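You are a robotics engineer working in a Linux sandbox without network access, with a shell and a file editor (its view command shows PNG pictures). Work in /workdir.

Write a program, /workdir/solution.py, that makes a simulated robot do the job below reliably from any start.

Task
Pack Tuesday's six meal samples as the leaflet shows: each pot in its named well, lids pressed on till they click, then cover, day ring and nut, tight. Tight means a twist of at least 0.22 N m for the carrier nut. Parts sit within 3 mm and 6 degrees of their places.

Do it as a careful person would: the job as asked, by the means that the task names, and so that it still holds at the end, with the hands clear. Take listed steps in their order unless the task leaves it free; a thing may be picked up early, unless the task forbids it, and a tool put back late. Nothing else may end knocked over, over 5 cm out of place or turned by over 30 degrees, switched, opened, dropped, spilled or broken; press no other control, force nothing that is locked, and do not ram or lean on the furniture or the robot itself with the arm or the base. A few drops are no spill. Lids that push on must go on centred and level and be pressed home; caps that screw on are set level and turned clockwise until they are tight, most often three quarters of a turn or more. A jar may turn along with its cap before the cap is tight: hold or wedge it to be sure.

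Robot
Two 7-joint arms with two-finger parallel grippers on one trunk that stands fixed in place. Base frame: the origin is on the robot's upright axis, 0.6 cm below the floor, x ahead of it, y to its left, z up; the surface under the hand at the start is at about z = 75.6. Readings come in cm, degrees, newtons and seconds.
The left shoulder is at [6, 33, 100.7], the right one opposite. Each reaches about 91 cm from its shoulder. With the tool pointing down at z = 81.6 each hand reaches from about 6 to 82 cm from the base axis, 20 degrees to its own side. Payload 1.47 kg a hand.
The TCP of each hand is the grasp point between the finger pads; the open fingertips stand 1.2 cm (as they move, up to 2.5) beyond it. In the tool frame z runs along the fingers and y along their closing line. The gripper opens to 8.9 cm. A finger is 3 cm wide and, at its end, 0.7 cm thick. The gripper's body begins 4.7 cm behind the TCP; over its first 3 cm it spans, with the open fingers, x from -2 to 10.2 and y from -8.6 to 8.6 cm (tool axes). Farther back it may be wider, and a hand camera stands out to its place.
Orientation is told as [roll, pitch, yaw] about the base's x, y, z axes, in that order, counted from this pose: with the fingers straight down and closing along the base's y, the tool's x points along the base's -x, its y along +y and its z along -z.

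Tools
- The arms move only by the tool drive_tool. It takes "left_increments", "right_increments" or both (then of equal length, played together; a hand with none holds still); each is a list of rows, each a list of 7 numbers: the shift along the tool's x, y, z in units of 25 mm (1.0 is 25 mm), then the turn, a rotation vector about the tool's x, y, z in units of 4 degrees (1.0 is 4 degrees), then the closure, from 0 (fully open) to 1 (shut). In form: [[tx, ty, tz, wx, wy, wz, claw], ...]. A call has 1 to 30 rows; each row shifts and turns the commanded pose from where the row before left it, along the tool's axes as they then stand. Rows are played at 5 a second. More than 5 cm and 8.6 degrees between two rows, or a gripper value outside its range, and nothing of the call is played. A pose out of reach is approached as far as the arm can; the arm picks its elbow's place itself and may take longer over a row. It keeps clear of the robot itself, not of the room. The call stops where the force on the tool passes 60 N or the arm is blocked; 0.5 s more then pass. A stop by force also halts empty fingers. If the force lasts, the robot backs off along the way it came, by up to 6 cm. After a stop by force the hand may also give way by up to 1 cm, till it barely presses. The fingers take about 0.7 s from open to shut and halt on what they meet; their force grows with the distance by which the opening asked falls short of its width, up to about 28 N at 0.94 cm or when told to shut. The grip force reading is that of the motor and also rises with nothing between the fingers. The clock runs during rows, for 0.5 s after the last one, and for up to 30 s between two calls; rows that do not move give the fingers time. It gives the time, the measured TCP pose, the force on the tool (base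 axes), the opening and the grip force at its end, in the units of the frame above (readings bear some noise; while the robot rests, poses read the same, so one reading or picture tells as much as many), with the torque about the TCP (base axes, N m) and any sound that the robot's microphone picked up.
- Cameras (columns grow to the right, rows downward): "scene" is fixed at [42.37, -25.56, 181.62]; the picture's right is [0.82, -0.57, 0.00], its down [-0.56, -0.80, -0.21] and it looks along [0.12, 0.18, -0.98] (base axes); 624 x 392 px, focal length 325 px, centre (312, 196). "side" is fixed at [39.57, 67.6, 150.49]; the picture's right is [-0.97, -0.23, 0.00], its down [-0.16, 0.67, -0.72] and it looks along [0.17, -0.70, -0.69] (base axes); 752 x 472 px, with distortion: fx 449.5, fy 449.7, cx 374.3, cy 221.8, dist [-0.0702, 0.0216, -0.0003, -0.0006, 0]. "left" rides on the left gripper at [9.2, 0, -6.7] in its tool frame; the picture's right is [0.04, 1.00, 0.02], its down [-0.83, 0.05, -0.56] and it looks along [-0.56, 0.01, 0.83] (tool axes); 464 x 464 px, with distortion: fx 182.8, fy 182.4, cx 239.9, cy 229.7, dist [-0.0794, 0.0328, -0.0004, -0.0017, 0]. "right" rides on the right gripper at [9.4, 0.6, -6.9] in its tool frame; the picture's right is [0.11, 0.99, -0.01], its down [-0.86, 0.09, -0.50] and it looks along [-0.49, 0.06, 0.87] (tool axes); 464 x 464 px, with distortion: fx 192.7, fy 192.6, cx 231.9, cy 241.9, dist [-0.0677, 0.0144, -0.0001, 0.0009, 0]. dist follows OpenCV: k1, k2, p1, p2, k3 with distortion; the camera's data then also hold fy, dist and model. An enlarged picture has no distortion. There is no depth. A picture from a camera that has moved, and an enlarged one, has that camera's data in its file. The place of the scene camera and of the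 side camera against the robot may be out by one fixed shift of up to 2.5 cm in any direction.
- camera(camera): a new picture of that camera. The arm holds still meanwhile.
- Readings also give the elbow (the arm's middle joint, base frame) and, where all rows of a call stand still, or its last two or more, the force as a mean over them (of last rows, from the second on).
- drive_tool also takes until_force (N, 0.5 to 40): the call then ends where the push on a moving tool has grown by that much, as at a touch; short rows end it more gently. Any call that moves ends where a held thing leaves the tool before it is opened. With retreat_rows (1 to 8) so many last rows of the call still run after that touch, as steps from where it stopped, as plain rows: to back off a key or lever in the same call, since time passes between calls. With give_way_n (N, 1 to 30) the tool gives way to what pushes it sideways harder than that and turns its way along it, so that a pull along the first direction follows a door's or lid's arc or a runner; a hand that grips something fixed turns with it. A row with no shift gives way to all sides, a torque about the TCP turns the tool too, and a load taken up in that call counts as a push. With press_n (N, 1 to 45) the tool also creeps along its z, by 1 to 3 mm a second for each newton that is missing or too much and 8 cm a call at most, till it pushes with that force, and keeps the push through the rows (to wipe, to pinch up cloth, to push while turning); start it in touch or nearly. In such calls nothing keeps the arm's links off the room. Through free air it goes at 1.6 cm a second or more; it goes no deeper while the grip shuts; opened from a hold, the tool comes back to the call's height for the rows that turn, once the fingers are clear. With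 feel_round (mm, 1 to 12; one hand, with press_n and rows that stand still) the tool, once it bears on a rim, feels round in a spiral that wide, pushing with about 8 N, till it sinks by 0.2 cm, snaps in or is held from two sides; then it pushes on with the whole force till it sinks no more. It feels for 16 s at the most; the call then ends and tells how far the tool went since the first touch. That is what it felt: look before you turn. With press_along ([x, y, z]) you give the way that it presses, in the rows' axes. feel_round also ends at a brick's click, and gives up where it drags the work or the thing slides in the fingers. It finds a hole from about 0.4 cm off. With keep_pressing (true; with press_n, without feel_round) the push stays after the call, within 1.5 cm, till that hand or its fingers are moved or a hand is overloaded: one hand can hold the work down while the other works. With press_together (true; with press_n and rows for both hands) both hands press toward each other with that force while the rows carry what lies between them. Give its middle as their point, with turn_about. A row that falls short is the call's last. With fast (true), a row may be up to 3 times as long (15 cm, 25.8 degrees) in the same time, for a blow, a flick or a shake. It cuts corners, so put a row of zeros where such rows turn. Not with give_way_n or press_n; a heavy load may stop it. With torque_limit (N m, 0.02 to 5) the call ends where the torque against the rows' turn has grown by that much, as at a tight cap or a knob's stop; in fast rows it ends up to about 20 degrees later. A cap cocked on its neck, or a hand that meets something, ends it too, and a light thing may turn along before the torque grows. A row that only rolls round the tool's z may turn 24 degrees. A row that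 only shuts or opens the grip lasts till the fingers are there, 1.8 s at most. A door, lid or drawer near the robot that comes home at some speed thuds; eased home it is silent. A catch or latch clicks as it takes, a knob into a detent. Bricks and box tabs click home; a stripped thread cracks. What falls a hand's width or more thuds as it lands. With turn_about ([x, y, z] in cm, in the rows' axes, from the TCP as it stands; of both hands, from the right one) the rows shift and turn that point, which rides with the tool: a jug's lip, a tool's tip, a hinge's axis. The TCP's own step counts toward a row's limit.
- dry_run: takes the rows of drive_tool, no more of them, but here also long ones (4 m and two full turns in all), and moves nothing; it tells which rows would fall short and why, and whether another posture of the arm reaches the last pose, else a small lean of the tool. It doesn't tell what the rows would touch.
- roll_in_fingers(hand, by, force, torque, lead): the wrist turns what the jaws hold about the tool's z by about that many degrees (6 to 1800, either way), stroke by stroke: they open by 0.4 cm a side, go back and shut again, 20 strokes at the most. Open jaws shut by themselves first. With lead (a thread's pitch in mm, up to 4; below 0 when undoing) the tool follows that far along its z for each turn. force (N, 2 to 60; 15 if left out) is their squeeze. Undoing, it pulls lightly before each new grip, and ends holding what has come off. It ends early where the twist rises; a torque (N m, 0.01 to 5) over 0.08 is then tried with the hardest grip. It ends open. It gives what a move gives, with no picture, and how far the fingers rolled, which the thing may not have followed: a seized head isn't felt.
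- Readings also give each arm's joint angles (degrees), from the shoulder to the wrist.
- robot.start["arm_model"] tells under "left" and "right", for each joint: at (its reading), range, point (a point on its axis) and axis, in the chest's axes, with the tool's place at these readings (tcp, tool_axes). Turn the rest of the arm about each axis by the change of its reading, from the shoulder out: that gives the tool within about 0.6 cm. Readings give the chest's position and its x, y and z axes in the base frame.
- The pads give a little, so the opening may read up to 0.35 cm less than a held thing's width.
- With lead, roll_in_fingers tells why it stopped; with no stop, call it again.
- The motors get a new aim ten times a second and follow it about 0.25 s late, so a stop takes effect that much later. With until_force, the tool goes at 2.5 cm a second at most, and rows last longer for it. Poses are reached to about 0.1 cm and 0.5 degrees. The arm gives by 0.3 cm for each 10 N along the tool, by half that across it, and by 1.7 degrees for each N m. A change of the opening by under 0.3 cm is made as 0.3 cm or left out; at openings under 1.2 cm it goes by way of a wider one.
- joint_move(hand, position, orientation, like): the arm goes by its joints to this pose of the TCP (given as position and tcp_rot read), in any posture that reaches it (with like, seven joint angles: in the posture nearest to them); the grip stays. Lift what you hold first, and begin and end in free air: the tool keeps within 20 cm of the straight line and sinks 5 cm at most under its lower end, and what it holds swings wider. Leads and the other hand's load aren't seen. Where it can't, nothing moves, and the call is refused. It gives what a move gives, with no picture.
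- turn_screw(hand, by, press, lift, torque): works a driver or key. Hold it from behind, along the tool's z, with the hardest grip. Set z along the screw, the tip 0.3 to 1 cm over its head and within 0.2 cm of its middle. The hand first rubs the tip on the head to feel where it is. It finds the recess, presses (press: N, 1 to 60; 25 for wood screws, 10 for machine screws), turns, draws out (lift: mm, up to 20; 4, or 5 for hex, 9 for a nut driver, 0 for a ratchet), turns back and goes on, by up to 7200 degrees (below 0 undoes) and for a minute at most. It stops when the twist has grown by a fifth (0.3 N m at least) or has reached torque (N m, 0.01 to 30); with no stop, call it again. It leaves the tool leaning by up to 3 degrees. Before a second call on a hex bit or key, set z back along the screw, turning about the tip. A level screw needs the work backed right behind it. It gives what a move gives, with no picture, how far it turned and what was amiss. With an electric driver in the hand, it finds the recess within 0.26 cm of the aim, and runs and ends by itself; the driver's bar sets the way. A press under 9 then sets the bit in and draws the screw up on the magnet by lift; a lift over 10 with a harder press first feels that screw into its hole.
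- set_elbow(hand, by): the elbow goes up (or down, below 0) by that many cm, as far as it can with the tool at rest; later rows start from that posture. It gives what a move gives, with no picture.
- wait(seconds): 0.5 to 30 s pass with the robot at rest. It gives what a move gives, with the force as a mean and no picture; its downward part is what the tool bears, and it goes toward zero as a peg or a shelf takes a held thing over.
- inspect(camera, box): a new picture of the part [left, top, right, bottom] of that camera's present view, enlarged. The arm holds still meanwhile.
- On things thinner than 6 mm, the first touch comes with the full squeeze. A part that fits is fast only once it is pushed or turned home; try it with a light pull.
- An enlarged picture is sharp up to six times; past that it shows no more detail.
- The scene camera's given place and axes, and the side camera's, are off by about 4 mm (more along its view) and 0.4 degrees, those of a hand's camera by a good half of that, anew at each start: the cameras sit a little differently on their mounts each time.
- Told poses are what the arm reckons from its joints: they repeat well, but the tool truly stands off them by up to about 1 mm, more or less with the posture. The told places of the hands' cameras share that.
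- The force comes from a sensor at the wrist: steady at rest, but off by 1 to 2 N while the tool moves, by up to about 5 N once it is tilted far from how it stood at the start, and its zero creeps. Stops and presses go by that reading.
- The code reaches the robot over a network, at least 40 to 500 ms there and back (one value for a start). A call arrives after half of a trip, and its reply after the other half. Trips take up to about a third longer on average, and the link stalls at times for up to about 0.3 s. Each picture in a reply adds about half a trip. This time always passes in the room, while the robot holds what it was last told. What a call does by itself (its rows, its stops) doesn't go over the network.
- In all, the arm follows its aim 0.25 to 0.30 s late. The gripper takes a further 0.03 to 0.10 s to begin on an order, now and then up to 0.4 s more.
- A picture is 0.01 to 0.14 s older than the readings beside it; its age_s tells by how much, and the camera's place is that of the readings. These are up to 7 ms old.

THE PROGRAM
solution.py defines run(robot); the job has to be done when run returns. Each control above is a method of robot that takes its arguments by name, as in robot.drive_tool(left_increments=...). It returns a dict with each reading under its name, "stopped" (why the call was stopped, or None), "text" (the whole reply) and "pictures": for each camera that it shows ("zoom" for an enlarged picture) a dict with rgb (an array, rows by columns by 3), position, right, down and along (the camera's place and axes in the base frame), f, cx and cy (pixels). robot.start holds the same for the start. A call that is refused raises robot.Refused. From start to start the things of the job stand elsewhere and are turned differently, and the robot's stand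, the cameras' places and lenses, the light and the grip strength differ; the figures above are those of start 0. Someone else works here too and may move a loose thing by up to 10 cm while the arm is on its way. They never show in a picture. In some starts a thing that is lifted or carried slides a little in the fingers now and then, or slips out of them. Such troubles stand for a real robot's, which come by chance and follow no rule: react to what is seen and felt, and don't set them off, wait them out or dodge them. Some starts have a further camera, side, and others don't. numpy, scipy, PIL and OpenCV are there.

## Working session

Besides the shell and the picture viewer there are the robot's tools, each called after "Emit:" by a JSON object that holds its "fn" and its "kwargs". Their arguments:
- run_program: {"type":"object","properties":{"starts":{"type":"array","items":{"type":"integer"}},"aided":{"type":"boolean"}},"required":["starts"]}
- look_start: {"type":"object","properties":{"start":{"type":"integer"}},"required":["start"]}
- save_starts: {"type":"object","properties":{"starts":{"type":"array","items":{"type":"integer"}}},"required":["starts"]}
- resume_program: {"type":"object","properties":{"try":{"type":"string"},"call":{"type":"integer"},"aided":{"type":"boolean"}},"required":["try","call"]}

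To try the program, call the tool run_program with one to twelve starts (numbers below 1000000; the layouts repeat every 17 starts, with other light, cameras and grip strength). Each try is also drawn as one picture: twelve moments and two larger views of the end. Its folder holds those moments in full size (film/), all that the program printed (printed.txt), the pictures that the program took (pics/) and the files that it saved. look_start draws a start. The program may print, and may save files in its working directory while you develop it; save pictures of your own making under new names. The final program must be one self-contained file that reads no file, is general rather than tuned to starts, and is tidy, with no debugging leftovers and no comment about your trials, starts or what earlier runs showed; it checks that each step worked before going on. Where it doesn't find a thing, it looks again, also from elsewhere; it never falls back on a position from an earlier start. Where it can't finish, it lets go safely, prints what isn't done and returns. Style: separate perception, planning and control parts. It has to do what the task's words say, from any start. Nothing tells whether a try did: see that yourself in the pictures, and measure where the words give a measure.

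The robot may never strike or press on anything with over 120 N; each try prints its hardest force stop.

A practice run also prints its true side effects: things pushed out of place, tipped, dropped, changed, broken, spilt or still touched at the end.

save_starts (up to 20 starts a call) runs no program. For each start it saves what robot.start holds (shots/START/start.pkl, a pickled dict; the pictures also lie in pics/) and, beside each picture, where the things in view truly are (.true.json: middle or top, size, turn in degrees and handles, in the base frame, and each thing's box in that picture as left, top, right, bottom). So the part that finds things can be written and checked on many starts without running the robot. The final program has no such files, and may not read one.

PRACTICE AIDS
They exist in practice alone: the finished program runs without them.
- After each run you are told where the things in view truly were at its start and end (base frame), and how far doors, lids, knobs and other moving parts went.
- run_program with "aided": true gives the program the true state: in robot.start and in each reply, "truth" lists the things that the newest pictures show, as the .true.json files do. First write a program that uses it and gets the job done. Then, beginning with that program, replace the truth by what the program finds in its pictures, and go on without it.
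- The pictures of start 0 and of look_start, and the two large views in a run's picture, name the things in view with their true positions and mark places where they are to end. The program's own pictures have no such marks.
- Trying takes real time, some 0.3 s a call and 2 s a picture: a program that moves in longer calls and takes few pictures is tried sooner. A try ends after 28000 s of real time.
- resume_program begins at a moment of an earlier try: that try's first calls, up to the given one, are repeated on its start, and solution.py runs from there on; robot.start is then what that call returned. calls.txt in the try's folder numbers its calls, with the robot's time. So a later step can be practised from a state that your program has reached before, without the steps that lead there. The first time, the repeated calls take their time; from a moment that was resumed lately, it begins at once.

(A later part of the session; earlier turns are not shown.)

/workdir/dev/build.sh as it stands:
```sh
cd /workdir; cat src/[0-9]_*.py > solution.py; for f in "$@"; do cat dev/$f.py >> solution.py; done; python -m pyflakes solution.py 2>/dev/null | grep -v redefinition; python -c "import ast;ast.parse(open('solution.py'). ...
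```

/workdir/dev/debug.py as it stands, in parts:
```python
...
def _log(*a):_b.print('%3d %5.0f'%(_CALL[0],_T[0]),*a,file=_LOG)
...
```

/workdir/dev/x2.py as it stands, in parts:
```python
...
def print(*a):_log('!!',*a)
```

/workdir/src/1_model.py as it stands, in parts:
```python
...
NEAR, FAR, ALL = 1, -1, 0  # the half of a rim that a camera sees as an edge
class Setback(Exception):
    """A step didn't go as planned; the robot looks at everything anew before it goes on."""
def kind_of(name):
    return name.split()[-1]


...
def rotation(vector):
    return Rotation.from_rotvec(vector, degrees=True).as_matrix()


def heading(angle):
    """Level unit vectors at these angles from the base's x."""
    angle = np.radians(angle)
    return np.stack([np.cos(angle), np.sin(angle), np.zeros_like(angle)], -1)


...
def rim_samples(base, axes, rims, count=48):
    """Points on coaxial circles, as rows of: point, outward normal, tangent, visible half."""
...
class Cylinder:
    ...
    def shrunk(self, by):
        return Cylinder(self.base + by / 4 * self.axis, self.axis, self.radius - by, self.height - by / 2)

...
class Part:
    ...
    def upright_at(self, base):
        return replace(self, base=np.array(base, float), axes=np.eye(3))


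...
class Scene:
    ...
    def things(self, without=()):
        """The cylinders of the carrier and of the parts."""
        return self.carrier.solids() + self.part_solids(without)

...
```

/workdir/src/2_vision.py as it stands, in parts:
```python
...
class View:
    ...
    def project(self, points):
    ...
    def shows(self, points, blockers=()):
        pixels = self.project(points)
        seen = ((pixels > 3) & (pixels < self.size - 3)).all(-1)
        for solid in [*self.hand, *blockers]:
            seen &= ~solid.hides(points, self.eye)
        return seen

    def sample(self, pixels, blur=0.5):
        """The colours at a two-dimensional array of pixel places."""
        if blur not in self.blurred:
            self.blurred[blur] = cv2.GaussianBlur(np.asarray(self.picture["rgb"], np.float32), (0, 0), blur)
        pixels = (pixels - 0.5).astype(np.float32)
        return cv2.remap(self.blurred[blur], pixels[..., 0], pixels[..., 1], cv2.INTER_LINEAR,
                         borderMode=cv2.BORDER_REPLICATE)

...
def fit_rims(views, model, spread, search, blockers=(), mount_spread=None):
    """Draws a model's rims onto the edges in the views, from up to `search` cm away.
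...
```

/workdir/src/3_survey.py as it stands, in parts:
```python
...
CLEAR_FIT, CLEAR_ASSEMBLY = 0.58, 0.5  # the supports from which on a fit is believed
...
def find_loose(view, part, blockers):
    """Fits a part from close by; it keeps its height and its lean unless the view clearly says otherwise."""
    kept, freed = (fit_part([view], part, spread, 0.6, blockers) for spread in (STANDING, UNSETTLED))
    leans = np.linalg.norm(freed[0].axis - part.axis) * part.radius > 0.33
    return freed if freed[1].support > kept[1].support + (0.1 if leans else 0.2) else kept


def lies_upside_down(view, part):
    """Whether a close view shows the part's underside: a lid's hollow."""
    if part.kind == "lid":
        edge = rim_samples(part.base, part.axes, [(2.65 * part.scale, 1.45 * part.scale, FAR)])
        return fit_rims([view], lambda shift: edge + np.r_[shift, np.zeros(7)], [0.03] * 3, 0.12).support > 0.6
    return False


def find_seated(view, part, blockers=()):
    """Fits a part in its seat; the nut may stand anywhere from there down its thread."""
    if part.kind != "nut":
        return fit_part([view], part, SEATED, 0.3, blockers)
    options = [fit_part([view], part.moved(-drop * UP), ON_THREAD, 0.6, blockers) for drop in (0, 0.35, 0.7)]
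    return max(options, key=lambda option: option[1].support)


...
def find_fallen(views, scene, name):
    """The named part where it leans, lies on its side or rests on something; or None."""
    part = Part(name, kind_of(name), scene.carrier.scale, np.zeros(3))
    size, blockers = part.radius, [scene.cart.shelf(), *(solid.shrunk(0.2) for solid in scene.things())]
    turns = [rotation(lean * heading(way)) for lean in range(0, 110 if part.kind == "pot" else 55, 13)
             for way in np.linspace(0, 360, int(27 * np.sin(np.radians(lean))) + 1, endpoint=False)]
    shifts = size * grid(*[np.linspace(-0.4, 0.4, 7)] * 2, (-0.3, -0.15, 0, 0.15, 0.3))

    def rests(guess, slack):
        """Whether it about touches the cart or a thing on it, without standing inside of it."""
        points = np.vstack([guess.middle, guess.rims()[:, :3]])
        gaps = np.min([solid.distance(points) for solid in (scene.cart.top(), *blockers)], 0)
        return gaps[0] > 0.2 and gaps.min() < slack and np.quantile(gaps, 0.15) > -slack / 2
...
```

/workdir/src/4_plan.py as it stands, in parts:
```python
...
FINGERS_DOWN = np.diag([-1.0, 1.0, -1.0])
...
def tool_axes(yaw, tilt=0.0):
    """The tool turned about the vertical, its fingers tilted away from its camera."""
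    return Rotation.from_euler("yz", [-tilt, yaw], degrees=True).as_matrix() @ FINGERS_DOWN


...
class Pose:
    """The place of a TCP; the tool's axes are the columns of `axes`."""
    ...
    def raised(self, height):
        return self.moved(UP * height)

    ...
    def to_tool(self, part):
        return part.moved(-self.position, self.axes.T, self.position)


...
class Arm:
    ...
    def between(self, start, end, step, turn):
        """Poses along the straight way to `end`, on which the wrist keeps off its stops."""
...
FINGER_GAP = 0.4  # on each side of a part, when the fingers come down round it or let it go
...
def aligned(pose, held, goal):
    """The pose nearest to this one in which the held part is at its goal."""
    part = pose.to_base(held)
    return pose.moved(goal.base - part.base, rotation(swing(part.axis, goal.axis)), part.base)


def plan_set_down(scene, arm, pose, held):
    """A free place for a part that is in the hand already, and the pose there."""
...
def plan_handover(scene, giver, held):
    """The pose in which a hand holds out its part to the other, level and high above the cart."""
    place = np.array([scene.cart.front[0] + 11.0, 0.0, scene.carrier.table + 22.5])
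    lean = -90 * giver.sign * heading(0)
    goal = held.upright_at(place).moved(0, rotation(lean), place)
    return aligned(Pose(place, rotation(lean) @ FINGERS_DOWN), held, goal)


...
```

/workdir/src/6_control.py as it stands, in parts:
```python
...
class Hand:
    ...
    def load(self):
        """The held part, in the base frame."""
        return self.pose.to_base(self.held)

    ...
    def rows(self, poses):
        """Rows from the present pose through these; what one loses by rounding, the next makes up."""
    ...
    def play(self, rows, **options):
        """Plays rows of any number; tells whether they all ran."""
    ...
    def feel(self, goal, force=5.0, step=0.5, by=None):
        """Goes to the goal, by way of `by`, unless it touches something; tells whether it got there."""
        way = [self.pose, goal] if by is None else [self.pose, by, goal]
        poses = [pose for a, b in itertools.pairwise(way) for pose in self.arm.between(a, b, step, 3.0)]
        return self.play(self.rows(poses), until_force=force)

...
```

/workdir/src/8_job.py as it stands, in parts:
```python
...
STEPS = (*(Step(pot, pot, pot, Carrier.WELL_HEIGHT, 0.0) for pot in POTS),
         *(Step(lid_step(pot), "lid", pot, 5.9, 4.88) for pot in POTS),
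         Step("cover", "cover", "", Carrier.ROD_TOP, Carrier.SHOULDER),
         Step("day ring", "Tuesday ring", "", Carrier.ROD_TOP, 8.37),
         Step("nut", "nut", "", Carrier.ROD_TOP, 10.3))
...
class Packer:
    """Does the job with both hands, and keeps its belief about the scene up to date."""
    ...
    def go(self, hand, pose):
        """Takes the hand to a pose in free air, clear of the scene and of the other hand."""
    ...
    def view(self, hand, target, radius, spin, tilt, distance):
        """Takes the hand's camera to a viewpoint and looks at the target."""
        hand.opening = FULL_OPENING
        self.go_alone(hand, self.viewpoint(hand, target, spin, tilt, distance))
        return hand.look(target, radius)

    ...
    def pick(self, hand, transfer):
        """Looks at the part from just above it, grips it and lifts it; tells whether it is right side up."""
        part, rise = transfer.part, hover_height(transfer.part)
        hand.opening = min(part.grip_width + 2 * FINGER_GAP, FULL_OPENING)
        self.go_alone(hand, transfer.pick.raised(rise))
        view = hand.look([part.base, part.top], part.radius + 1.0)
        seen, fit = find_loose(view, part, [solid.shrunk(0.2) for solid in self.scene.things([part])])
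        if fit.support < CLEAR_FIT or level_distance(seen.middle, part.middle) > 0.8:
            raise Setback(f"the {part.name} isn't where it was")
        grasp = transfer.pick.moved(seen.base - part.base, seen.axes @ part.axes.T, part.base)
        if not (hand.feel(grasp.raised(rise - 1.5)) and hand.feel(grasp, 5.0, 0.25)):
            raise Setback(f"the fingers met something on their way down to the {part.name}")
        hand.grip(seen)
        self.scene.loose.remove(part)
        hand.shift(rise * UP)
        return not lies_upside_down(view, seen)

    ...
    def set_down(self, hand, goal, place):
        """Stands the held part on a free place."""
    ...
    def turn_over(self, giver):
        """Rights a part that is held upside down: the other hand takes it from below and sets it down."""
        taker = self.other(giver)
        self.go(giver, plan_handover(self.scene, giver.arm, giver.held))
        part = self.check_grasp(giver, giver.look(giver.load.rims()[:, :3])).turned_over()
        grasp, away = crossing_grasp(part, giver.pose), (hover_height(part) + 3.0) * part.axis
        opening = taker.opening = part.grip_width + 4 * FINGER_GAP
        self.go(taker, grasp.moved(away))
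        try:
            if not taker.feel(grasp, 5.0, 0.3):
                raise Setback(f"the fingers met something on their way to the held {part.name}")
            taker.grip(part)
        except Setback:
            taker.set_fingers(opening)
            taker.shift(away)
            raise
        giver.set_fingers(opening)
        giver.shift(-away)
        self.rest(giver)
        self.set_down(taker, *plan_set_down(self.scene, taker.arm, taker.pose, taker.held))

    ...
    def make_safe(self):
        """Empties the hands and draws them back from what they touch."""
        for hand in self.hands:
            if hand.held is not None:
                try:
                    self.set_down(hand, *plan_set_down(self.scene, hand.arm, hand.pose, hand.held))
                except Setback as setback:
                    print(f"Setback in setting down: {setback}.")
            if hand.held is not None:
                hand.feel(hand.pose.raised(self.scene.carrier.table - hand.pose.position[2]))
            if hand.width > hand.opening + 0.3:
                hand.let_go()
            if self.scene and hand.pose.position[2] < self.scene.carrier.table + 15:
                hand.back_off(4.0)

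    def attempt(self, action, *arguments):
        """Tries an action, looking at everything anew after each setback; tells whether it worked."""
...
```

```bash
cd /workdir && dev/E <<'E'
between(3,'def lies_upside_down','def find_seated(view','''def lies_upside_down(view, part, blockers):
    """Whether a close view shows the hollow of a lid, or the side of a day ring that bears no print."""
    if part.kind == "lid":
        edge = rim_samples(part.base, part.axes, [(2.65 * part.scale, 1.45 * part.scale, FAR)])
        fit = fit_rims([view], lambda shift: edge + np.r_[shift, np.zeros(7)], [0.03] * 3, 0.12, blockers)
        return fit.support > CLEAR_FIT
    if part.kind == "ring":
        circle = part.scale * heading(np.arange(360.0)) @ part.axes.T
        spots = part.top + np.multiply.outer([1.5, 1.7, 1.9], circle)
        colours = view.sample(view.project(spots))
        ground = ndimage.median_filter(colours, (1, 21, 1), mode="wrap")
        inked = np.linalg.norm(colours - ground, axis=2) > 0.15 * np.linalg.norm(ground + 8, axis=2)
        shown = view.shows(spots, blockers)
        return shown.mean() > 0.5 and inked[shown].mean() < 0.03
    return False


''')
sub(4,'''Pose(place, rotation(lean) @ FINGERS_DOWN)''','''Pose(place, rotation(lean) @ tool_axes(180))''')
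sub(8,'''        seen, fit = find_loose(view, part, [solid.shrunk(0.2) for solid in self.scene.things([part])])
''','''        cores = [solid.shrunk(0.2) for solid in self.scene.things([part])]
        seen, fit = find_loose(view, part, cores)
''')
sub(8,'lies_upside_down(view, seen)','lies_upside_down(view, seen, cores)')
sub(8,'''        opening = taker.opening = part.grip_width + 4 * FINGER_GAP
''','''        goal, place = plan_set_down(self.scene, taker.arm, grasp, grasp.to_tool(part))
        opening = taker.opening = part.grip_width + 4 * FINGER_GAP
''')
sub(8,'''self.set_down(taker, *plan_set_down(self.scene, taker.arm, taker.pose, taker.held))''','''self.set_down(taker, goal, place)''')
sub(8,'''                hand.feel(hand.pose.raised(self.scene.carrier.table - hand.pose.position[2]))
''','''                level = aligned(hand.pose, hand.held, hand.load.upright_at(hand.load.base))
                hand.feel(level.raised(self.scene.carrier.table - level.position[2]), by=level)
''')
sub(3,'''range(0, 110 if part.kind == "pot" else 55, 13)''','''range(0, steepest + 1, 13)''')
sub(3,'''    turns = [rotation(lean * heading(way))''','''    steepest = {"pot": 104, "cover": 52}.get(part.kind, 91)
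    turns = [rotation(lean * heading(way))''')
E
grep -n -A3 "^def find_seated" src/3_survey.py | head -8; grep -c "def find_seated" src/3_survey.py; grep -h -B3 "slipped" runs/0[23]*/log.txt | grep -E "travel|shift" | sed -E 's/ q \[[^]]*\]//; s/ +/ /g; s/\[ /[/g; s/F \[[^]]*\] Tz [-0-9.]+//' | cut -c1-150 | tail -24; cat dev/x2.py | head -30
```

```text
154:def find_seated(view, part, blockers=()):
155-    """Fits a part in its seat; the nut may stand anywhere from there down its thread."""
156-    if part.kind != "nut":
157-        return fit_part([view], part, SEATED, 0.3, blockers)
1
 75 157 l shift<pick [47.82 37.23 86.47]  w 5.13
 76 157 l travel<insert [47.84 37.26 86.6 ]  w 3.72 stopped in row 1 (left hand): the held thing left the tool; the commanded pose is now the measured
132 269 r shift<pick [56.12 -14.97 86.51]  w 5.07
133 270 r travel<insert [56.12 -14.96 86.72]  w 3.72 stopped in row 1 (right hand): the held thing left the tool; the commanded pose is now the measur
 69 152 l shift<pick [52.27 19.81 86.55]  w 3.69 stopped in row 5 (left hand): the held thing left the tool; the commanded pose is now the measured on
 67 154 l shift<pick [49.94 29.43 85.84]  w 4.83
 68 157 l travel<insert [52.21 17.03 85.92]  w 3.48 stopped in row 12 (left hand): the held thing left the tool; the commanded pose is now the measure
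 94 183 r shift<pick [50.38 -26.01 85.71]  w 5.32
 95 186 r travel<insert [50.21 -19.76 90.79]  w 3.99 stopped in row 7 (right hand): the held thing left the tool; the commanded pose is now the measur
276 486 l shift<pick [74.37 36.5 82.92]  w 3.29
277 490 l travel<insert [67.49 21.88 94.76]  w 1.91 stopped in row 13 (left hand): the held thing left the tool; the commanded pose is now the measure
303 541 l shift<pick [69.89 29.39 83.15]  w 1.89 stopped in row 4 (left hand): the held thing left the tool; the commanded pose is now the measured on
 83 175 l shift<pick [47.43 44.11 84.46]  w 4.79
 84 177 l travel<insert [49.35 37.54 89.03]  w 3.47 heard: thud stopped in row 6 (left hand): the held thing left the tool; the commanded pose is now 
137 262 l shift<pick [47.16 -12.48 85.93]  w 4.88
138 265 l travel<insert [43.01 2.79 90.54]  w 3.55 stopped in row 10 (left hand): the held thing left the tool; the commanded pose is now the measured
108 265 r shift<pick [59.7 -35.95 85.92]  w 3.92 stopped in row 5 (right hand): the held thing left the tool; the commanded pose is now the measured o
132 311 l shift<pick [50.84 -13.98 84.66]  w 4.77
133 313 l travel<insert [52.28 -9.43 89.37]  w 3.47 stopped in row 6 (left hand): the held thing left the tool; the commanded pose is now the measured

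# test only: drop parts on the way, survey, and go on with the next part
import random as _rnd
def _drop(self,hand,step,place,rise):
    tr=hand.travel
    def part_way(way):
        poses=[hand.pose]
        for w in way:poses+=hand.arm.between(poses[-1],w,2.5,8.0)
        n=_rnd.randint(2,len(poses)-1);rows=hand.rows(poses[1:n+3])
        for r in rows[n-1:]:r[6]=1-min(hand.width+1.5,8.9)/8.9
        hand.opening=min(hand.width+1.5,8.9);hand.held=None;hand.play(rows)
        print('dropped',step.name,n,len(poses))
    hand.travel=part_way
    try:self.go(hand,place.raised(rise))
    finally:del hand.travel
    raise Setback('test drop')
_ins=Packer.insert
def _pack(self):
    _rnd.seed(int(self.hands[0].lens['rgb'].sum()))
    for step in STEPS:
        drop=_rnd.random()<(.5 if step.pot else 1)
        if step.part=='lid' and step.pot not in self.scene.packed:drop=True
        Packer.insert=_drop if drop else _ins
        try:self.do(step)
        except Setback as e:
            if 'test' not in str(e):print(step.name,e)
            self.surveyed=False
    self.make_safe();self.survey()
Packer.pack=_pack
Packer.look_at_seat=lambda s,x:0
```

```bash
cd /workdir && cat > dev/x9.py <<'E'

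# test only: let parts go early in the carry, and see whether the recovery gets them packed
import random as _rnd
_P={'pot':.35,'lid':.5,'cover':.6,'ring':.7,'nut':.7}
def print(*a):_log('!!',*a)
_ins=Packer.insert
_todo=set()
def _drop(self,hand,step,place,rise):
    if step.name not in _todo:return _ins(self,hand,step,place,rise)
    _todo.remove(step.name)
    def part_way(way):
        poses=[hand.pose]
        for w in way:poses+=hand.arm.between(poses[-1],w,2.5,8.0)
        n=_rnd.randint(1,min(11,len(poses)-1));rows=hand.rows(poses[1:n+2])
        for r in rows[n-1:]:r[6]=1-min(hand.width+1.0,8.9)/8.9
        hand.opening=min(hand.width+1.0,8.9);hand.held=None;hand.play(rows)
        print('DROPPED',step.name,n,len(poses))
    hand.travel=part_way
    try:self.go(hand,place.raised(rise))
    finally:del hand.travel
    raise Setback('test drop')
Packer.insert=_drop
def _run(robot):
    p=Packer(robot);_rnd.seed(int(p.hands[0].lens['rgb'].sum()));ok=[]
    for step in STEPS:
        drop=_rnd.random()<_P[kind_of(step.part)]
        if drop:_todo.add(step.name)
        if step.part=='lid' and step.pot not in p.scene.packed:continue
        if p.attempt(p.do,step):ok+=[kind_of(step.part)]*drop
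        else:
            _b.print('FAILED',step.name,_CALL[0])
            if not step.pot or step.part=='lid':break
    _b.print('recovered',*ok);p.attempt(p.withdraw)
ATTEMPTS=ATTEMPTS[:5]
E
bash dev/build.sh; python dev/lint.py; bash dev/build.sh debug x9
```

```text
UNDEFINED self in top 190
UNDEFINED self in top 289
unused globals set()
unused members set()
unknown attributes {'Refused', 'start', 'inspect', 'camera', 'drive_tool', 'joint_move'}
```

Emit:
{"fn": "run_program", "kwargs": {"starts": [17,18,19,20,21,22,23,24,25,26], "aided": true}}

```text
start 17: the program ran to its end; ended at 1635 s after 638 calls; force stops 0; side effects: samples carrots on the floor; picture: runs/043_start17/film.png
truly, at the start (base frame, cm): sample carrier middle [62.3, -3.1, 81.9], turned -98.0 degrees; soup sample pot middle [59.2, -29.2, 79.1], turned -14.0 degrees; stew sample pot middle [62.4, 28.2, 79.1], turned 115.0 degrees; peas sample pot middle [61.2, 21.2, 79.1], turned 69.0 degrees; mash sample pot middle [57.7, -19.3, 79.1], turned 122.0 degrees; carrots sample pot middle [59.5, 13.5, 79.1], turned 99.0 degrees; berries sample pot middle [59.6, -36.0, 79.1], turned -124.0 degrees; carrier cover middle [74.6, 16.6, 77.0], turned 121.0 degrees; tuesday ring middle [66.3, -29.8, 76.7], turned -25.0 degrees; sample lid middle [52.7, 16.2, 76.9], turned -68.0 degrees; sample lid middle [51.9, 33.0, 76.9], turned -55.0 degrees; sample lid middle [54.1, 24.0, 76.9], turned -26.0 degrees; sample lid middle [47.2, -37.1, 76.9], turned -76.0 degrees; sample lid middle [48.4, -20.2, 76.9], turned -153.0 degrees; sample lid middle [48.8, -29.7, 76.9], turned -55.0 degrees; carrier nut middle [77.0, -22.6, 77.0], turned -87.0 degrees
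truly, at the end (base frame, cm): sample carrier middle [62.2, -3.2, 81.9], turned -98.0 degrees; soup sample pot middle [63.2, 4.2, 79.8], turned 18.0 degrees; stew sample pot middle [68.9, -0.5, 79.8], turned 86.0 degrees; peas sample pot middle [67.8, -7.6, 79.8], turned 160.0 degrees; mash sample pot middle [61.0, -10.4, 79.8], turned 152.0 degrees; carrots sample pot middle [38.3, -48.8, 3.2], turned 80.0 degrees; berries sample pot middle [56.3, 1.4, 79.8], turned -76.0 degrees; carrier cover middle [62.2, -3.2, 84.3], turned 126.0 degrees; tuesday ring middle [62.1, -3.2, 85.9], turned -1.0 degrees; sample lid middle [63.2, 4.2, 82.4], turned 135.0 degrees; sample lid middle [61.0, -10.4, 82.4], turned 167.0 degrees; sample lid middle [68.9, -0.5, 82.4], turned 15.0 degrees; sample lid middle [47.2, -37.1, 76.9], turned -76.0 degrees; sample lid middle [67.8, -7.6, 82.4], turned 106.0 degrees; sample lid middle [56.3, 1.4, 82.4], turned 108.0 degrees; carrier nut middle [62.2, -3.2, 87.4], turned -98.0 degrees
FAILED carrots pot 249
recovered pot lid lid nut

start 18: the program ran to its end; ended at 1633 s after 775 calls; force stops 0; side effects: none; picture: runs/043_start18/film.png
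truly, at the start (base frame, cm): sample carrier middle [57.4, 19.5, 80.0], turned -73.0 degrees; soup sample pot middle [50.1, 1.3, 77.4], turned -102.0 degrees; stew sample pot middle [50.7, -6.5, 77.4], turned -3.0 degrees; peas sample pot middle [47.4, 43.9, 77.4], turned -148.0 degrees; mash sample pot middle [50.8, -14.1, 77.4], turned 36.0 degrees; carrots sample pot middle [49.0, 33.3, 77.4], turned 83.0 degrees; berries sample pot middle [49.1, 50.5, 77.4], turned -39.0 degrees; carrier cover middle [59.6, 43.7, 75.6], turned -35.0 degrees; tuesday ring middle [61.3, -5.5, 75.3], turned 168.0 degrees; sample lid middle [42.4, 33.2, 75.5], turned 136.0 degrees; sample lid middle [39.8, 50.8, 75.5], turned 106.0 degrees; sample lid middle [41.1, 40.8, 75.5], turned -74.0 degrees; sample lid middle [43.4, -14.9, 75.5], turned 3.0 degrees; sample lid middle [42.5, 1.8, 75.5], turned 146.0 degrees; sample lid middle [42.3, -6.3, 75.5], turned -116.0 degrees; carrier nut middle [66.9, 0.6, 75.6], turned 176.0 degrees
truly, at the end (base frame, cm): sample carrier middle [57.4, 19.5, 80.0], turned -73.0 degrees; soup sample pot middle [55.3, 25.8, 78.1], turned -14.0 degrees; stew sample pot middle [61.9, 24.3, 78.1], turned 25.0 degrees; peas sample pot middle [63.9, 18.0, 78.1], turned 134.0 degrees; mash sample pot middle [59.3, 13.0, 78.1], turned 31.0 degrees; carrots sample pot middle [52.7, 14.6, 78.1], turned 107.0 degrees; berries sample pot middle [50.8, 21.0, 78.1], turned -86.0 degrees; carrier cover middle [57.4, 19.5, 82.3], turned -65.0 degrees; tuesday ring middle [57.3, 19.5, 83.7], turned 159.0 degrees; sample lid middle [55.3, 25.8, 80.5], turned -140.0 degrees; sample lid middle [50.8, 21.0, 80.5], turned 71.0 degrees; sample lid middle [61.9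, 24.3, 80.5], turned 13.0 degrees; sample lid middle [52.7, 14.6, 80.5], turned -5.0 degrees; sample lid middle [59.3, 13.0, 80.5], turned -24.0 degrees; sample lid middle [63.9, 18.0, 80.5], turned -110.0 degrees; carrier nut middle [57.4, 19.5, 85.2], turned 125.0 degrees
recovered pot lid lid lid lid cover ring

start 19: the program ran to its end; ended at 1939 s after 801 calls; force stops 0; side effects: none; picture: runs/043_start19/film.png
truly, at the start (base frame, cm): sample carrier middle [46.7, 13.0, 81.5], turned -84.0 degrees; soup sample pot middle [48.5, 37.5, 78.8], turned -133.0 degrees; stew sample pot middle [50.1, 29.4, 78.8], turned -177.0 degrees; peas sample pot middle [48.9, -5.0, 78.8], turned -18.0 degrees; mash sample pot middle [49.5, -20.7, 78.8], turned 52.0 degrees; carrots sample pot middle [47.3, -12.8, 78.8], turned 156.0 degrees; berries sample pot middle [49.3, 47.4, 78.8], turned -23.0 degrees; carrier cover middle [59.7, 35.2, 77.0], turned 96.0 degrees; tuesday ring middle [57.7, -12.2, 76.7], turned -157.0 degrees; sample lid middle [39.7, 31.9, 76.9], turned -86.0 degrees; sample lid middle [41.3, 45.5, 76.9], turned 152.0 degrees; sample lid middle [39.3, 38.8, 76.9], turned 86.0 degrees; sample lid middle [41.1, -21.3, 76.9], turned 88.0 degrees; sample lid middle [40.5, -3.9, 76.9], turned 38.0 degrees; sample lid middle [39.9, -13.8, 76.9], turned -179.0 degrees; carrier nut middle [61.0, -6.2, 77.0], turned 141.0 degrees
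truly, at the end (base frame, cm): sample carrier middle [46.7, 13.0, 81.5], turned -84.0 degrees; soup sample pot middle [45.9, 19.8, 79.5], turned -97.0 degrees; stew sample pot middle [52.1, 17.0, 79.5], turned -99.0 degrees; peas sample pot middle [41.1, -7.7, 78.5], turned 32.0 degrees; mash sample pot middle [47.2, 6.3, 79.5], turned 76.0 degrees; carrots sample pot middle [41.1, 9.0, 79.5], turned -175.0 degrees; berries sample pot middle [40.4, 15.9, 79.5], turned -82.0 degrees; carrier cover middle [46.6, 12.9, 83.7], turned 64.0 degrees; tuesday ring middle [46.6, 13.0, 85.2], turned -124.0 degrees; sample lid middle [39.7, 31.7, 76.9], turned -86.0 degrees; sample lid middle [45.9, 19.8, 82.0], turned 102.0 degrees; sample lid middle [47.2, 6.3, 82.0], turned 96.0 degrees; sample lid middle [52.1, 17.0, 82.0], turned 93.0 degrees; sample lid middle [41.1, 9.0, 82.0], turned 27.0 degrees; sample lid middle [40.4, 15.9, 82.0], turned -144.0 degrees; carrier nut middle [46.7, 13.0, 86.7], turned 62.0 degrees
FAILED peas pot 159
recovered pot lid lid lid lid lid cover

start 20: the program ran to its end; ended at 1644 s after 679 calls; force stops 0; side effects: none; picture: runs/043_start20/film.png
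truly, at the start (base frame, cm): sample carrier middle [56.3, 1.9, 80.5], turned -108.0 degrees; soup sample pot middle [58.0, 34.2, 77.6], turned -55.0 degrees; stew sample pot middle [55.3, 17.9, 77.6], turned -175.0 degrees; peas sample pot middle [51.8, -24.7, 77.6], turned -2.0 degrees; mash sample pot middle [53.0, -34.7, 77.6], turned 41.0 degrees; carrots sample pot middle [55.0, -15.6, 77.6], turned -8.0 degrees; berries sample pot middle [55.6, 26.1, 77.6], turned 82.0 degrees; carrier cover middle [67.8, 23.1, 75.6], turned -131.0 degrees; tuesday ring middle [61.2, -25.1, 75.3], turned 87.0 degrees; sample lid middle [44.8, 18.1, 75.5], turned 75.0 degrees; sample lid middle [49.0, 36.3, 75.5], turned -125.0 degrees; sample lid middle [48.2, 28.1, 75.5], turned -165.0 degrees; sample lid middle [43.2, -33.9, 75.5], turned -84.0 degrees; sample lid middle [45.5, -15.1, 75.5], turned -55.0 degrees; sample lid middle [44.1, -25.9, 75.5], turned 97.0 degrees; carrier nut middle [72.2, -18.1, 75.6], turned -11.0 degrees
truly, at the end (base frame, cm): sample carrier middle [56.2, 1.9, 80.5], turned -108.0 degrees; soup sample pot middle [58.2, 19.2, 77.3], turned 47.0 degrees; stew sample pot middle [63.3, 3.5, 78.4], turned 170.0 degrees; peas sample pot middle [61.0, -3.5, 78.4], turned 34.0 degrees; mash sample pot middle [53.8, -5.1, 78.4], turned 75.0 degrees; carrots sample pot middle [48.9, 0.4, 78.4], turned -35.0 degrees; berries sample pot middle [51.3, 7.5, 78.4], turned 45.0 degrees; carrier cover middle [56.2, 1.9, 82.9], turned -152.0 degrees; tuesday ring middle [56.2, 2.0, 84.5], turned 111.0 degrees; sample lid middle [44.9, 18.1, 75.5], turned 75.0 degrees; sample lid middle [51.3, 7.5, 81.0], turned -169.0 degrees; sample lid middle [63.3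, 3.5, 81.0], turned 169.0 degrees; sample lid middle [53.8, -5.1, 81.0], turned 49.0 degrees; sample lid middle [61.0, -3.5, 81.0], turned 157.0 degrees; sample lid middle [48.9, 0.4, 81.0], turned 152.0 degrees; carrier nut middle [56.2, 1.9, 86.1], turned 126.0 degrees
FAILED soup pot 179
recovered pot lid lid cover ring

start 21: the program ran to its end; ended at 1848 s after 746 calls; force stops 0; side effects: samples soup on the floor; picture: runs/043_start21/film.png
truly, at the start (base frame, cm): sample carrier middle [64.9, 6.5, 81.2], turned -86.0 degrees; soup sample pot middle [60.9, -21.1, 78.4], turned 126.0 degrees; stew sample pot middle [62.0, -29.9, 78.4], turned 34.0 degrees; peas sample pot middle [64.7, 39.1, 78.4], turned 1.0 degrees; mash sample pot middle [64.5, 22.9, 78.4], turned 118.0 degrees; carrots sample pot middle [62.0, -13.2, 78.4], turned 123.0 degrees; berries sample pot middle [63.8, 31.3, 78.4], turned -74.0 degrees; carrier cover middle [76.4, 27.0, 76.4], turned -47.0 degrees; tuesday ring middle [69.1, -19.2, 76.1], turned -131.0 degrees; sample lid middle [56.3, 26.1, 76.3], turned -68.0 degrees; sample lid middle [55.9, 41.2, 76.3], turned -159.0 degrees; sample lid middle [55.7, 33.9, 76.3], turned -178.0 degrees; sample lid middle [53.6, -29.3, 76.3], turned 57.0 degrees; sample lid middle [50.6, -10.0, 76.3], turned 106.0 degrees; sample lid middle [51.5, -19.1, 76.3], turned -11.0 degrees; carrier nut middle [77.0, -18.0, 76.4], turned -104.0 degrees
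truly, at the end (base frame, cm): sample carrier middle [64.9, 6.5, 81.2], turned -86.0 degrees; soup sample pot middle [26.7, 7.8, 2.5], turned -39.0 degrees; stew sample pot middle [70.9, 10.5, 79.1], turned -20.0 degrees; peas sample pot middle [71.4, 3.2, 79.1], turned -151.0 degrees; mash sample pot middle [65.2, -0.8, 79.1], turned 74.0 degrees; carrots sample pot middle [58.8, 2.6, 79.1], turned 92.0 degrees; berries sample pot middle [58.4, 9.7, 79.1], turned -98.0 degrees; carrier cover middle [64.9, 6.4, 83.6], turned -66.0 degrees; tuesday ring middle [64.9, 6.4, 85.2], turned -67.0 degrees; sample lid middle [70.9, 10.5, 81.7], turned 156.0 degrees; sample lid middle [65.2, -0.8, 81.7], turned 51.0 degrees; sample lid middle [58.8, 2.6, 81.7], turned 159.0 degrees; sample lid middle [58.4, 9.7, 81.7], turned 83.0 degrees; sample lid middle [50.6, -10.0, 76.3], turned 106.0 degrees; sample lid middle [71.4, 3.2, 81.7], turned -5.0 degrees; carrier nut middle [64.9, 6.5, 86.8], turned -140.0 degrees
FAILED soup pot 244
recovered pot pot lid lid cover ring nut

start 22: the program ran to its end; ended at 1932 s after 743 calls; force stops 0; side effects: samples mash on the floor; picture: runs/043_start22/film.png
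truly, at the start (base frame, cm): sample carrier middle [47.5, 8.4, 80.3], turned -101.0 degrees; soup sample pot middle [50.6, -26.8, 77.5], turned -135.0 degrees; stew sample pot middle [44.5, 34.6, 77.5], turned -14.0 degrees; peas sample pot middle [45.3, 42.3, 77.5], turned 157.0 degrees; mash sample pot middle [43.1, 23.6, 77.5], turned -132.0 degrees; carrots sample pot middle [46.3, -9.3, 77.5], turned -140.0 degrees; berries sample pot middle [49.4, -16.5, 77.5], turned -61.0 degrees; carrier cover middle [55.6, 31.7, 75.5], turned 70.0 degrees; tuesday ring middle [56.0, -16.7, 75.2], turned -12.0 degrees; sample lid middle [34.4, 22.9, 75.4], turned -21.0 degrees; sample lid middle [35.0, 40.0, 75.4], turned 39.0 degrees; sample lid middle [34.5, 30.9, 75.4], turned -43.0 degrees; sample lid middle [41.1, -26.9, 75.4], turned 11.0 degrees; sample lid middle [36.7, -10.8, 75.4], turned 160.0 degrees; sample lid middle [40.7, -19.6, 75.4], turned 52.0 degrees; carrier nut middle [64.9, -10.5, 75.5], turned 134.0 degrees
truly, at the end (base frame, cm): sample carrier middle [47.5, 8.4, 80.3], turned -101.0 degrees; soup sample pot middle [48.8, 15.4, 78.3], turned -108.0 degrees; stew sample pot middle [54.2, 10.7, 78.3], turned -44.0 degrees; peas sample pot middle [52.8, 3.5, 78.3], turned 151.0 degrees; mash sample pot middle [61.3, 16.0, 1.7], turned -175.0 degrees; carrots sample pot middle [40.6, 6.1, 78.3], turned -129.0 degrees; berries sample pot middle [42.0, 13.1, 78.3], turned -26.0 degrees; carrier cover middle [47.6, 8.4, 82.7], turned 46.0 degrees; tuesday ring middle [47.5, 8.4, 84.3], turned 12.0 degrees; sample lid middle [34.3, 23.1, 75.4], turned -21.0 degrees; sample lid middle [54.2, 10.7, 80.9], turned 86.0 degrees; sample lid middle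 [42.0, 13.1, 80.9], turned -45.0 degrees; sample lid middle [48.8, 15.4, 80.9], turned 42.0 degrees; sample lid middle [40.6, 6.1, 80.9], turned 164.0 degrees; sample lid middle [52.8, 3.5, 80.9], turned 46.0 degrees; carrier nut middle [47.5, 8.4, 85.9], turned 0.0 degrees
FAILED mash pot 330
recovered pot pot pot lid lid lid cover ring

start 23: the program ran to its end; ended at 1443 s after 555 calls; force stops 0; side effects: samples lid on the floor; picture: runs/043_start23/film.png
truly, at the start (base frame, cm): sample carrier middle [55.7, 1.1, 81.4], turned -93.0 degrees; soup sample pot middle [52.5, 36.6, 78.5], turned -12.0 degrees; stew sample pot middle [52.3, -14.2, 78.5], turned 152.0 degrees; peas sample pot middle [51.1, 27.0, 78.5], turned -106.0 degrees; mash sample pot middle [49.5, -34.0, 78.5], turned 177.0 degrees; carrots sample pot middle [51.4, 17.5, 78.5], turned 15.0 degrees; berries sample pot middle [50.4, -26.0, 78.5], turned -63.0 degrees; carrier cover middle [66.0, 25.6, 76.5], turned 108.0 degrees; tuesday ring middle [59.1, -25.0, 76.1], turned -69.0 degrees; sample lid middle [43.4, 20.3, 76.3], turned -48.0 degrees; sample lid middle [43.4, 35.1, 76.3], turned -146.0 degrees; sample lid middle [42.6, 27.8, 76.3], turned -100.0 degrees; sample lid middle [40.4, -32.9, 76.3], turned -127.0 degrees; sample lid middle [44.3, -14.8, 76.3], turned 152.0 degrees; sample lid middle [40.9, -22.6, 76.3], turned -34.0 degrees; carrier nut middle [66.5, -21.4, 76.5], turned -81.0 degrees
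truly, at the end (base frame, cm): 
FAILED stew pot 173
FAILED berries pot 327
FAILED lid on the peas pot 552
recovered pot

start 24: the program ran to its end; ended at 1252 s after 551 calls; force stops 0; side effects: samples lid is still touched; picture: runs/043_start24/film.png
truly, at the start (base frame, cm): sample carrier middle [62.6, 14.9, 82.3], turned -87.0 degrees; soup sample pot middle [59.1, 30.6, 79.5], turned 74.0 degrees; stew sample pot middle [56.8, 47.3, 79.5], turned -49.0 degrees; peas sample pot middle [60.0, -0.9, 79.5], turned 52.0 degrees; mash sample pot middle [61.2, -18.7, 79.5], turned 69.0 degrees; carrots sample pot middle [61.8, -10.1, 79.5], turned 1.0 degrees; berries sample pot middle [55.9, 38.1, 79.5], turned -95.0 degrees; carrier cover middle [70.4, 41.3, 77.4], turned 101.0 degrees; tuesday ring middle [71.5, -9.3, 77.1], turned -150.0 degrees; sample lid middle [49.5, 30.9, 77.3], turned -153.0 degrees; sample lid middle [46.9, 47.9, 77.3], turned -30.0 degrees; sample lid middle [47.7, 38.1, 77.3], turned 111.0 degrees; sample lid middle [52.8, -20.7, 77.3], turned 116.0 degrees; sample lid middle [50.4, -2.7, 77.3], turned 27.0 degrees; sample lid middle [53.8, -10.6, 77.3], turned 96.0 degrees; carrier nut middle [76.6, -4.4, 77.4], turned 110.0 degrees
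truly, at the end (base frame, cm): sample carrier middle [62.6, 14.9, 82.3], turned -87.0 degrees; soup sample pot middle [62.1, 22.3, 80.2], turned 127.0 degrees; stew sample pot middle [68.7, 19.0, 80.2], turned -56.0 degrees; peas sample pot middle [69.1, 11.5, 80.2], turned 59.0 degrees; mash sample pot middle [63.0, 7.4, 80.2], turned 120.0 degrees; carrots sample pot middle [56.3, 10.8, 80.2], turned 12.0 degrees; berries sample pot middle [55.9, 18.3, 80.2], turned -129.0 degrees; carrier cover middle [70.4, 41.3, 77.4], turned 101.0 degrees; tuesday ring middle [71.5, -9.3, 77.1], turned -150.0 degrees; sample lid middle [68.7, 19.0, 82.9], turned -146.0 degrees; sample lid middle [55.9, 18.3, 82.9], turned -155.0 degrees; sample lid middle [62.1, 22.3, 82.9], turned 32.0 degrees; sample lid middle [56.3, 10.8, 82.9], turned 104.0 degrees; sample lid middle [13.0, 12.3, 6.8], turned 55.0 degrees; sample lid middle [69.1, 11.5, 82.9], turned 69.0 degrees; carrier nut middle [76.6, -4.4, 77.4], turned 110.0 degrees
FAILED lid on the mash pot 550
recovered pot pot pot lid lid lid

start 25: the program ran to its end; ended at 812 s after 369 calls; force stops 0; side effects: samples lid on the floor; picture: runs/043_start25/film.png
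truly, at the start (base frame, cm): sample carrier middle [54.3, 4.3, 80.9], turned 4.0 degrees; soup sample pot middle [48.5, 36.3, 78.1], turned 146.0 degrees; stew sample pot middle [48.6, -27.8, 78.1], turned -5.0 degrees; peas sample pot middle [50.8, -20.0, 78.1], turned 119.0 degrees; mash sample pot middle [50.7, 19.4, 78.1], turned 12.0 degrees; carrots sample pot middle [47.9, 27.9, 78.1], turned 118.0 degrees; berries sample pot middle [50.0, -11.6, 78.1], turned -7.0 degrees; carrier cover middle [60.7, 29.4, 76.1], turned -103.0 degrees; tuesday ring middle [57.8, -22.1, 75.8], turned -158.0 degrees; sample lid middle [39.4, 20.1, 76.0], turned 4.0 degrees; sample lid middle [38.6, 39.6, 76.0], turned 154.0 degrees; sample lid middle [38.8, 30.5, 76.0], turned -27.0 degrees; sample lid middle [38.4, -29.7, 76.0], turned -89.0 degrees; sample lid middle [40.6, -10.4, 76.0], turned 130.0 degrees; sample lid middle [38.1, -21.7, 76.0], turned 58.0 degrees; carrier nut middle [64.8, -19.0, 76.1], turned -82.0 degrees
truly, at the end (base frame, cm): sample carrier middle [54.2, 4.3, 80.9], turned 3.0 degrees; soup sample pot middle [46.8, 4.0, 78.9], turned 110.0 degrees; stew sample pot middle [50.2, 10.5, 78.9], turned 37.0 degrees; peas sample pot middle [57.4, 10.9, 78.9], turned 124.0 degrees; mash sample pot middle [61.5, 4.7, 78.9], turned 72.0 degrees; carrots sample pot middle [58.1, -1.8, 78.9], turned 70.0 degrees; berries sample pot middle [50.9, -2.2, 78.9], turned -13.0 degrees; carrier cover middle [60.7, 29.4, 76.1], turned -103.0 degrees; tuesday ring middle [57.8, -22.1, 75.8], turned -158.0 degrees; sample lid middle [45.6, 19.6, 0.5], turned 93.0 degrees; sample lid middle [38.6, 39.6, 76.0], turned 154.0 degrees; sample lid middle [57.4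, 10.9, 81.5], turned -62.0 degrees; sample lid middle [38.4, -29.7, 76.0], turned -89.0 degrees; sample lid middle [50.2, 10.5, 81.5], turned 94.0 degrees; sample lid middle [46.8, 4.0, 81.5], turned 124.0 degrees; carrier nut middle [64.8, -19.0, 76.1], turned -82.0 degrees
FAILED lid on the berries pot 366
recovered lid

start 26: the program ran to its end; ended at 1353 s after 643 calls; force stops 0; side effects: none; picture: runs/043_start26/film.png
truly, at the start (base frame, cm): sample carrier middle [65.6, 12.2, 82.2], turned -85.0 degrees; soup sample pot middle [62.9, -3.7, 79.4], turned -175.0 degrees; stew sample pot middle [60.8, 28.6, 79.4], turned -136.0 degrees; peas sample pot middle [63.3, 38.9, 79.4], turned 121.0 degrees; mash sample pot middle [60.9, 48.4, 79.4], turned 131.0 degrees; carrots sample pot middle [62.0, -12.4, 79.4], turned -135.0 degrees; berries sample pot middle [63.0, -20.1, 79.4], turned -87.0 degrees; carrier cover middle [74.3, 36.5, 77.4], turned -177.0 degrees; tuesday ring middle [69.6, -12.7, 77.1], turned 172.0 degrees; sample lid middle [54.1, 30.3, 77.3], turned -61.0 degrees; sample lid middle [53.9, 46.3, 77.3], turned -170.0 degrees; sample lid middle [54.7, 39.1, 77.3], turned -44.0 degrees; sample lid middle [55.7, -20.9, 77.3], turned -6.0 degrees; sample lid middle [53.3, -5.3, 77.3], turned -37.0 degrees; sample lid middle [52.1, -13.0, 77.3], turned 84.0 degrees; carrier nut middle [76.0, -9.5, 77.4], turned -153.0 degrees
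truly, at the end (base frame, cm): sample carrier middle [65.5, 12.2, 82.2], turned -85.0 degrees; soup sample pot middle [64.8, 19.4, 80.1], turned -92.0 degrees; stew sample pot middle [71.2, 16.3, 80.1], turned -142.0 degrees; peas sample pot middle [71.8, 9.2, 80.1], turned 51.0 degrees; mash sample pot middle [66.0, 5.1, 80.1], turned 75.0 degrees; carrots sample pot middle [59.5, 8.2, 80.1], turned -158.0 degrees; berries sample pot middle [58.9, 15.3, 80.1], turned -15.0 degrees; carrier cover middle [65.4, 12.2, 84.5], turned 156.0 degrees; tuesday ring middle [65.4, 12.2, 86.1], turned 161.0 degrees; sample lid middle [71.8, 9.2, 82.7], turned -121.0 degrees; sample lid middle [66.0, 5.1, 82.7], turned 113.0 degrees; sample lid middle [71.2, 16.3, 82.7], turned 7.0 degrees; sample lid middle [59.5, 8.2, 82.7], turned -34.0 degrees; sample lid middle [64.8, 19.4, 82.7], turned -3.0 degrees; sample lid middle [58.9, 15.3, 82.7], turned 120.0 degrees; carrier nut middle [65.5, 12.2, 87.6], turned -45.0 degrees
recovered pot pot lid lid lid lid cover ring
```

```bash
cd /workdir && wc -l src/*.py && ls runs | tail -15 && cat dev/x9.py && cat dev/L.sh
```

```text
  332 src/1_model.py
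  239 src/2_vision.py
  310 src/3_survey.py
  401 src/4_plan.py
  207 src/6_control.py
  563 src/8_job.py
 2052 total
040_start361120
041_start561132
042_start1
042_start4
042_start5
043_start17
043_start18
043_start19
043_start20
043_start21
043_start22
043_start23
043_start24
043_start25
043_start26

# test only: let parts go early in the carry, and see whether the recovery gets them packed
import random as _rnd
_P={'pot':.35,'lid':.5,'cover':.6,'ring':.7,'nut':.7}
def print(*a):_log('!!',*a)
_ins=Packer.insert
_todo=set()
def _drop(self,hand,step,place,rise):
    if step.name not in _todo:return _ins(self,hand,step,place,rise)
    _todo.remove(step.name)
    def part_way(way):
        poses=[hand.pose]
        for w in way:poses+=hand.arm.between(poses[-1],w,2.5,8.0)
        n=_rnd.randint(1,min(11,len(poses)-1));rows=hand.rows(poses[1:n+2])
        for r in rows[n-1:]:r[6]=1-min(hand.width+1.0,8.9)/8.9
        hand.opening=min(hand.width+1.0,8.9);hand.held=None;hand.play(rows)
        print('DROPPED',step.name,n,len(poses))
    hand.travel=part_way
    try:self.go(hand,place.raised(rise))
    finally:del hand.travel
    raise Setback('test drop')
Packer.insert=_drop
def _run(robot):
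    p=Packer(robot);_rnd.seed(int(p.hands[0].lens['rgb'].sum()));ok=[]
    for step in STEPS:
        drop=_rnd.random()<_P[kind_of(step.part)]
        if drop:_todo.add(step.name)
        if step.part=='lid' and step.pot not in p.scene.packed:continue
        if p.attempt(p.do,step):ok+=[kind_of(step.part)]*drop
        else:
            _b.print('FAILED',step.name,_CALL[0])
            if not step.pot or step.part=='lid':break
    _b.print('recovered',*ok);p.attempt(p.withdraw)
ATTEMPTS=ATTEMPTS[:5]
# usage: L.sh run start pattern [from] [to]
awk -v a=${4:-0} -v b=${5:-99999} '$1>=a && $1<=b' /workdir/runs/$(printf %03d $1)_start$2/log.txt | grep -E "$3" | sed -E 's/ [qe] \[[^]]*\]//g; s/stops so far: [0-9]+//; s/ +/ /g; s/\[ /[/g; s/ \]/]/g; s/stopped in row ([0-9]+) \((left|right) hand\): the force on the tool changed.*/TOUCH \1/' | cut -c1-${W:-170}
```

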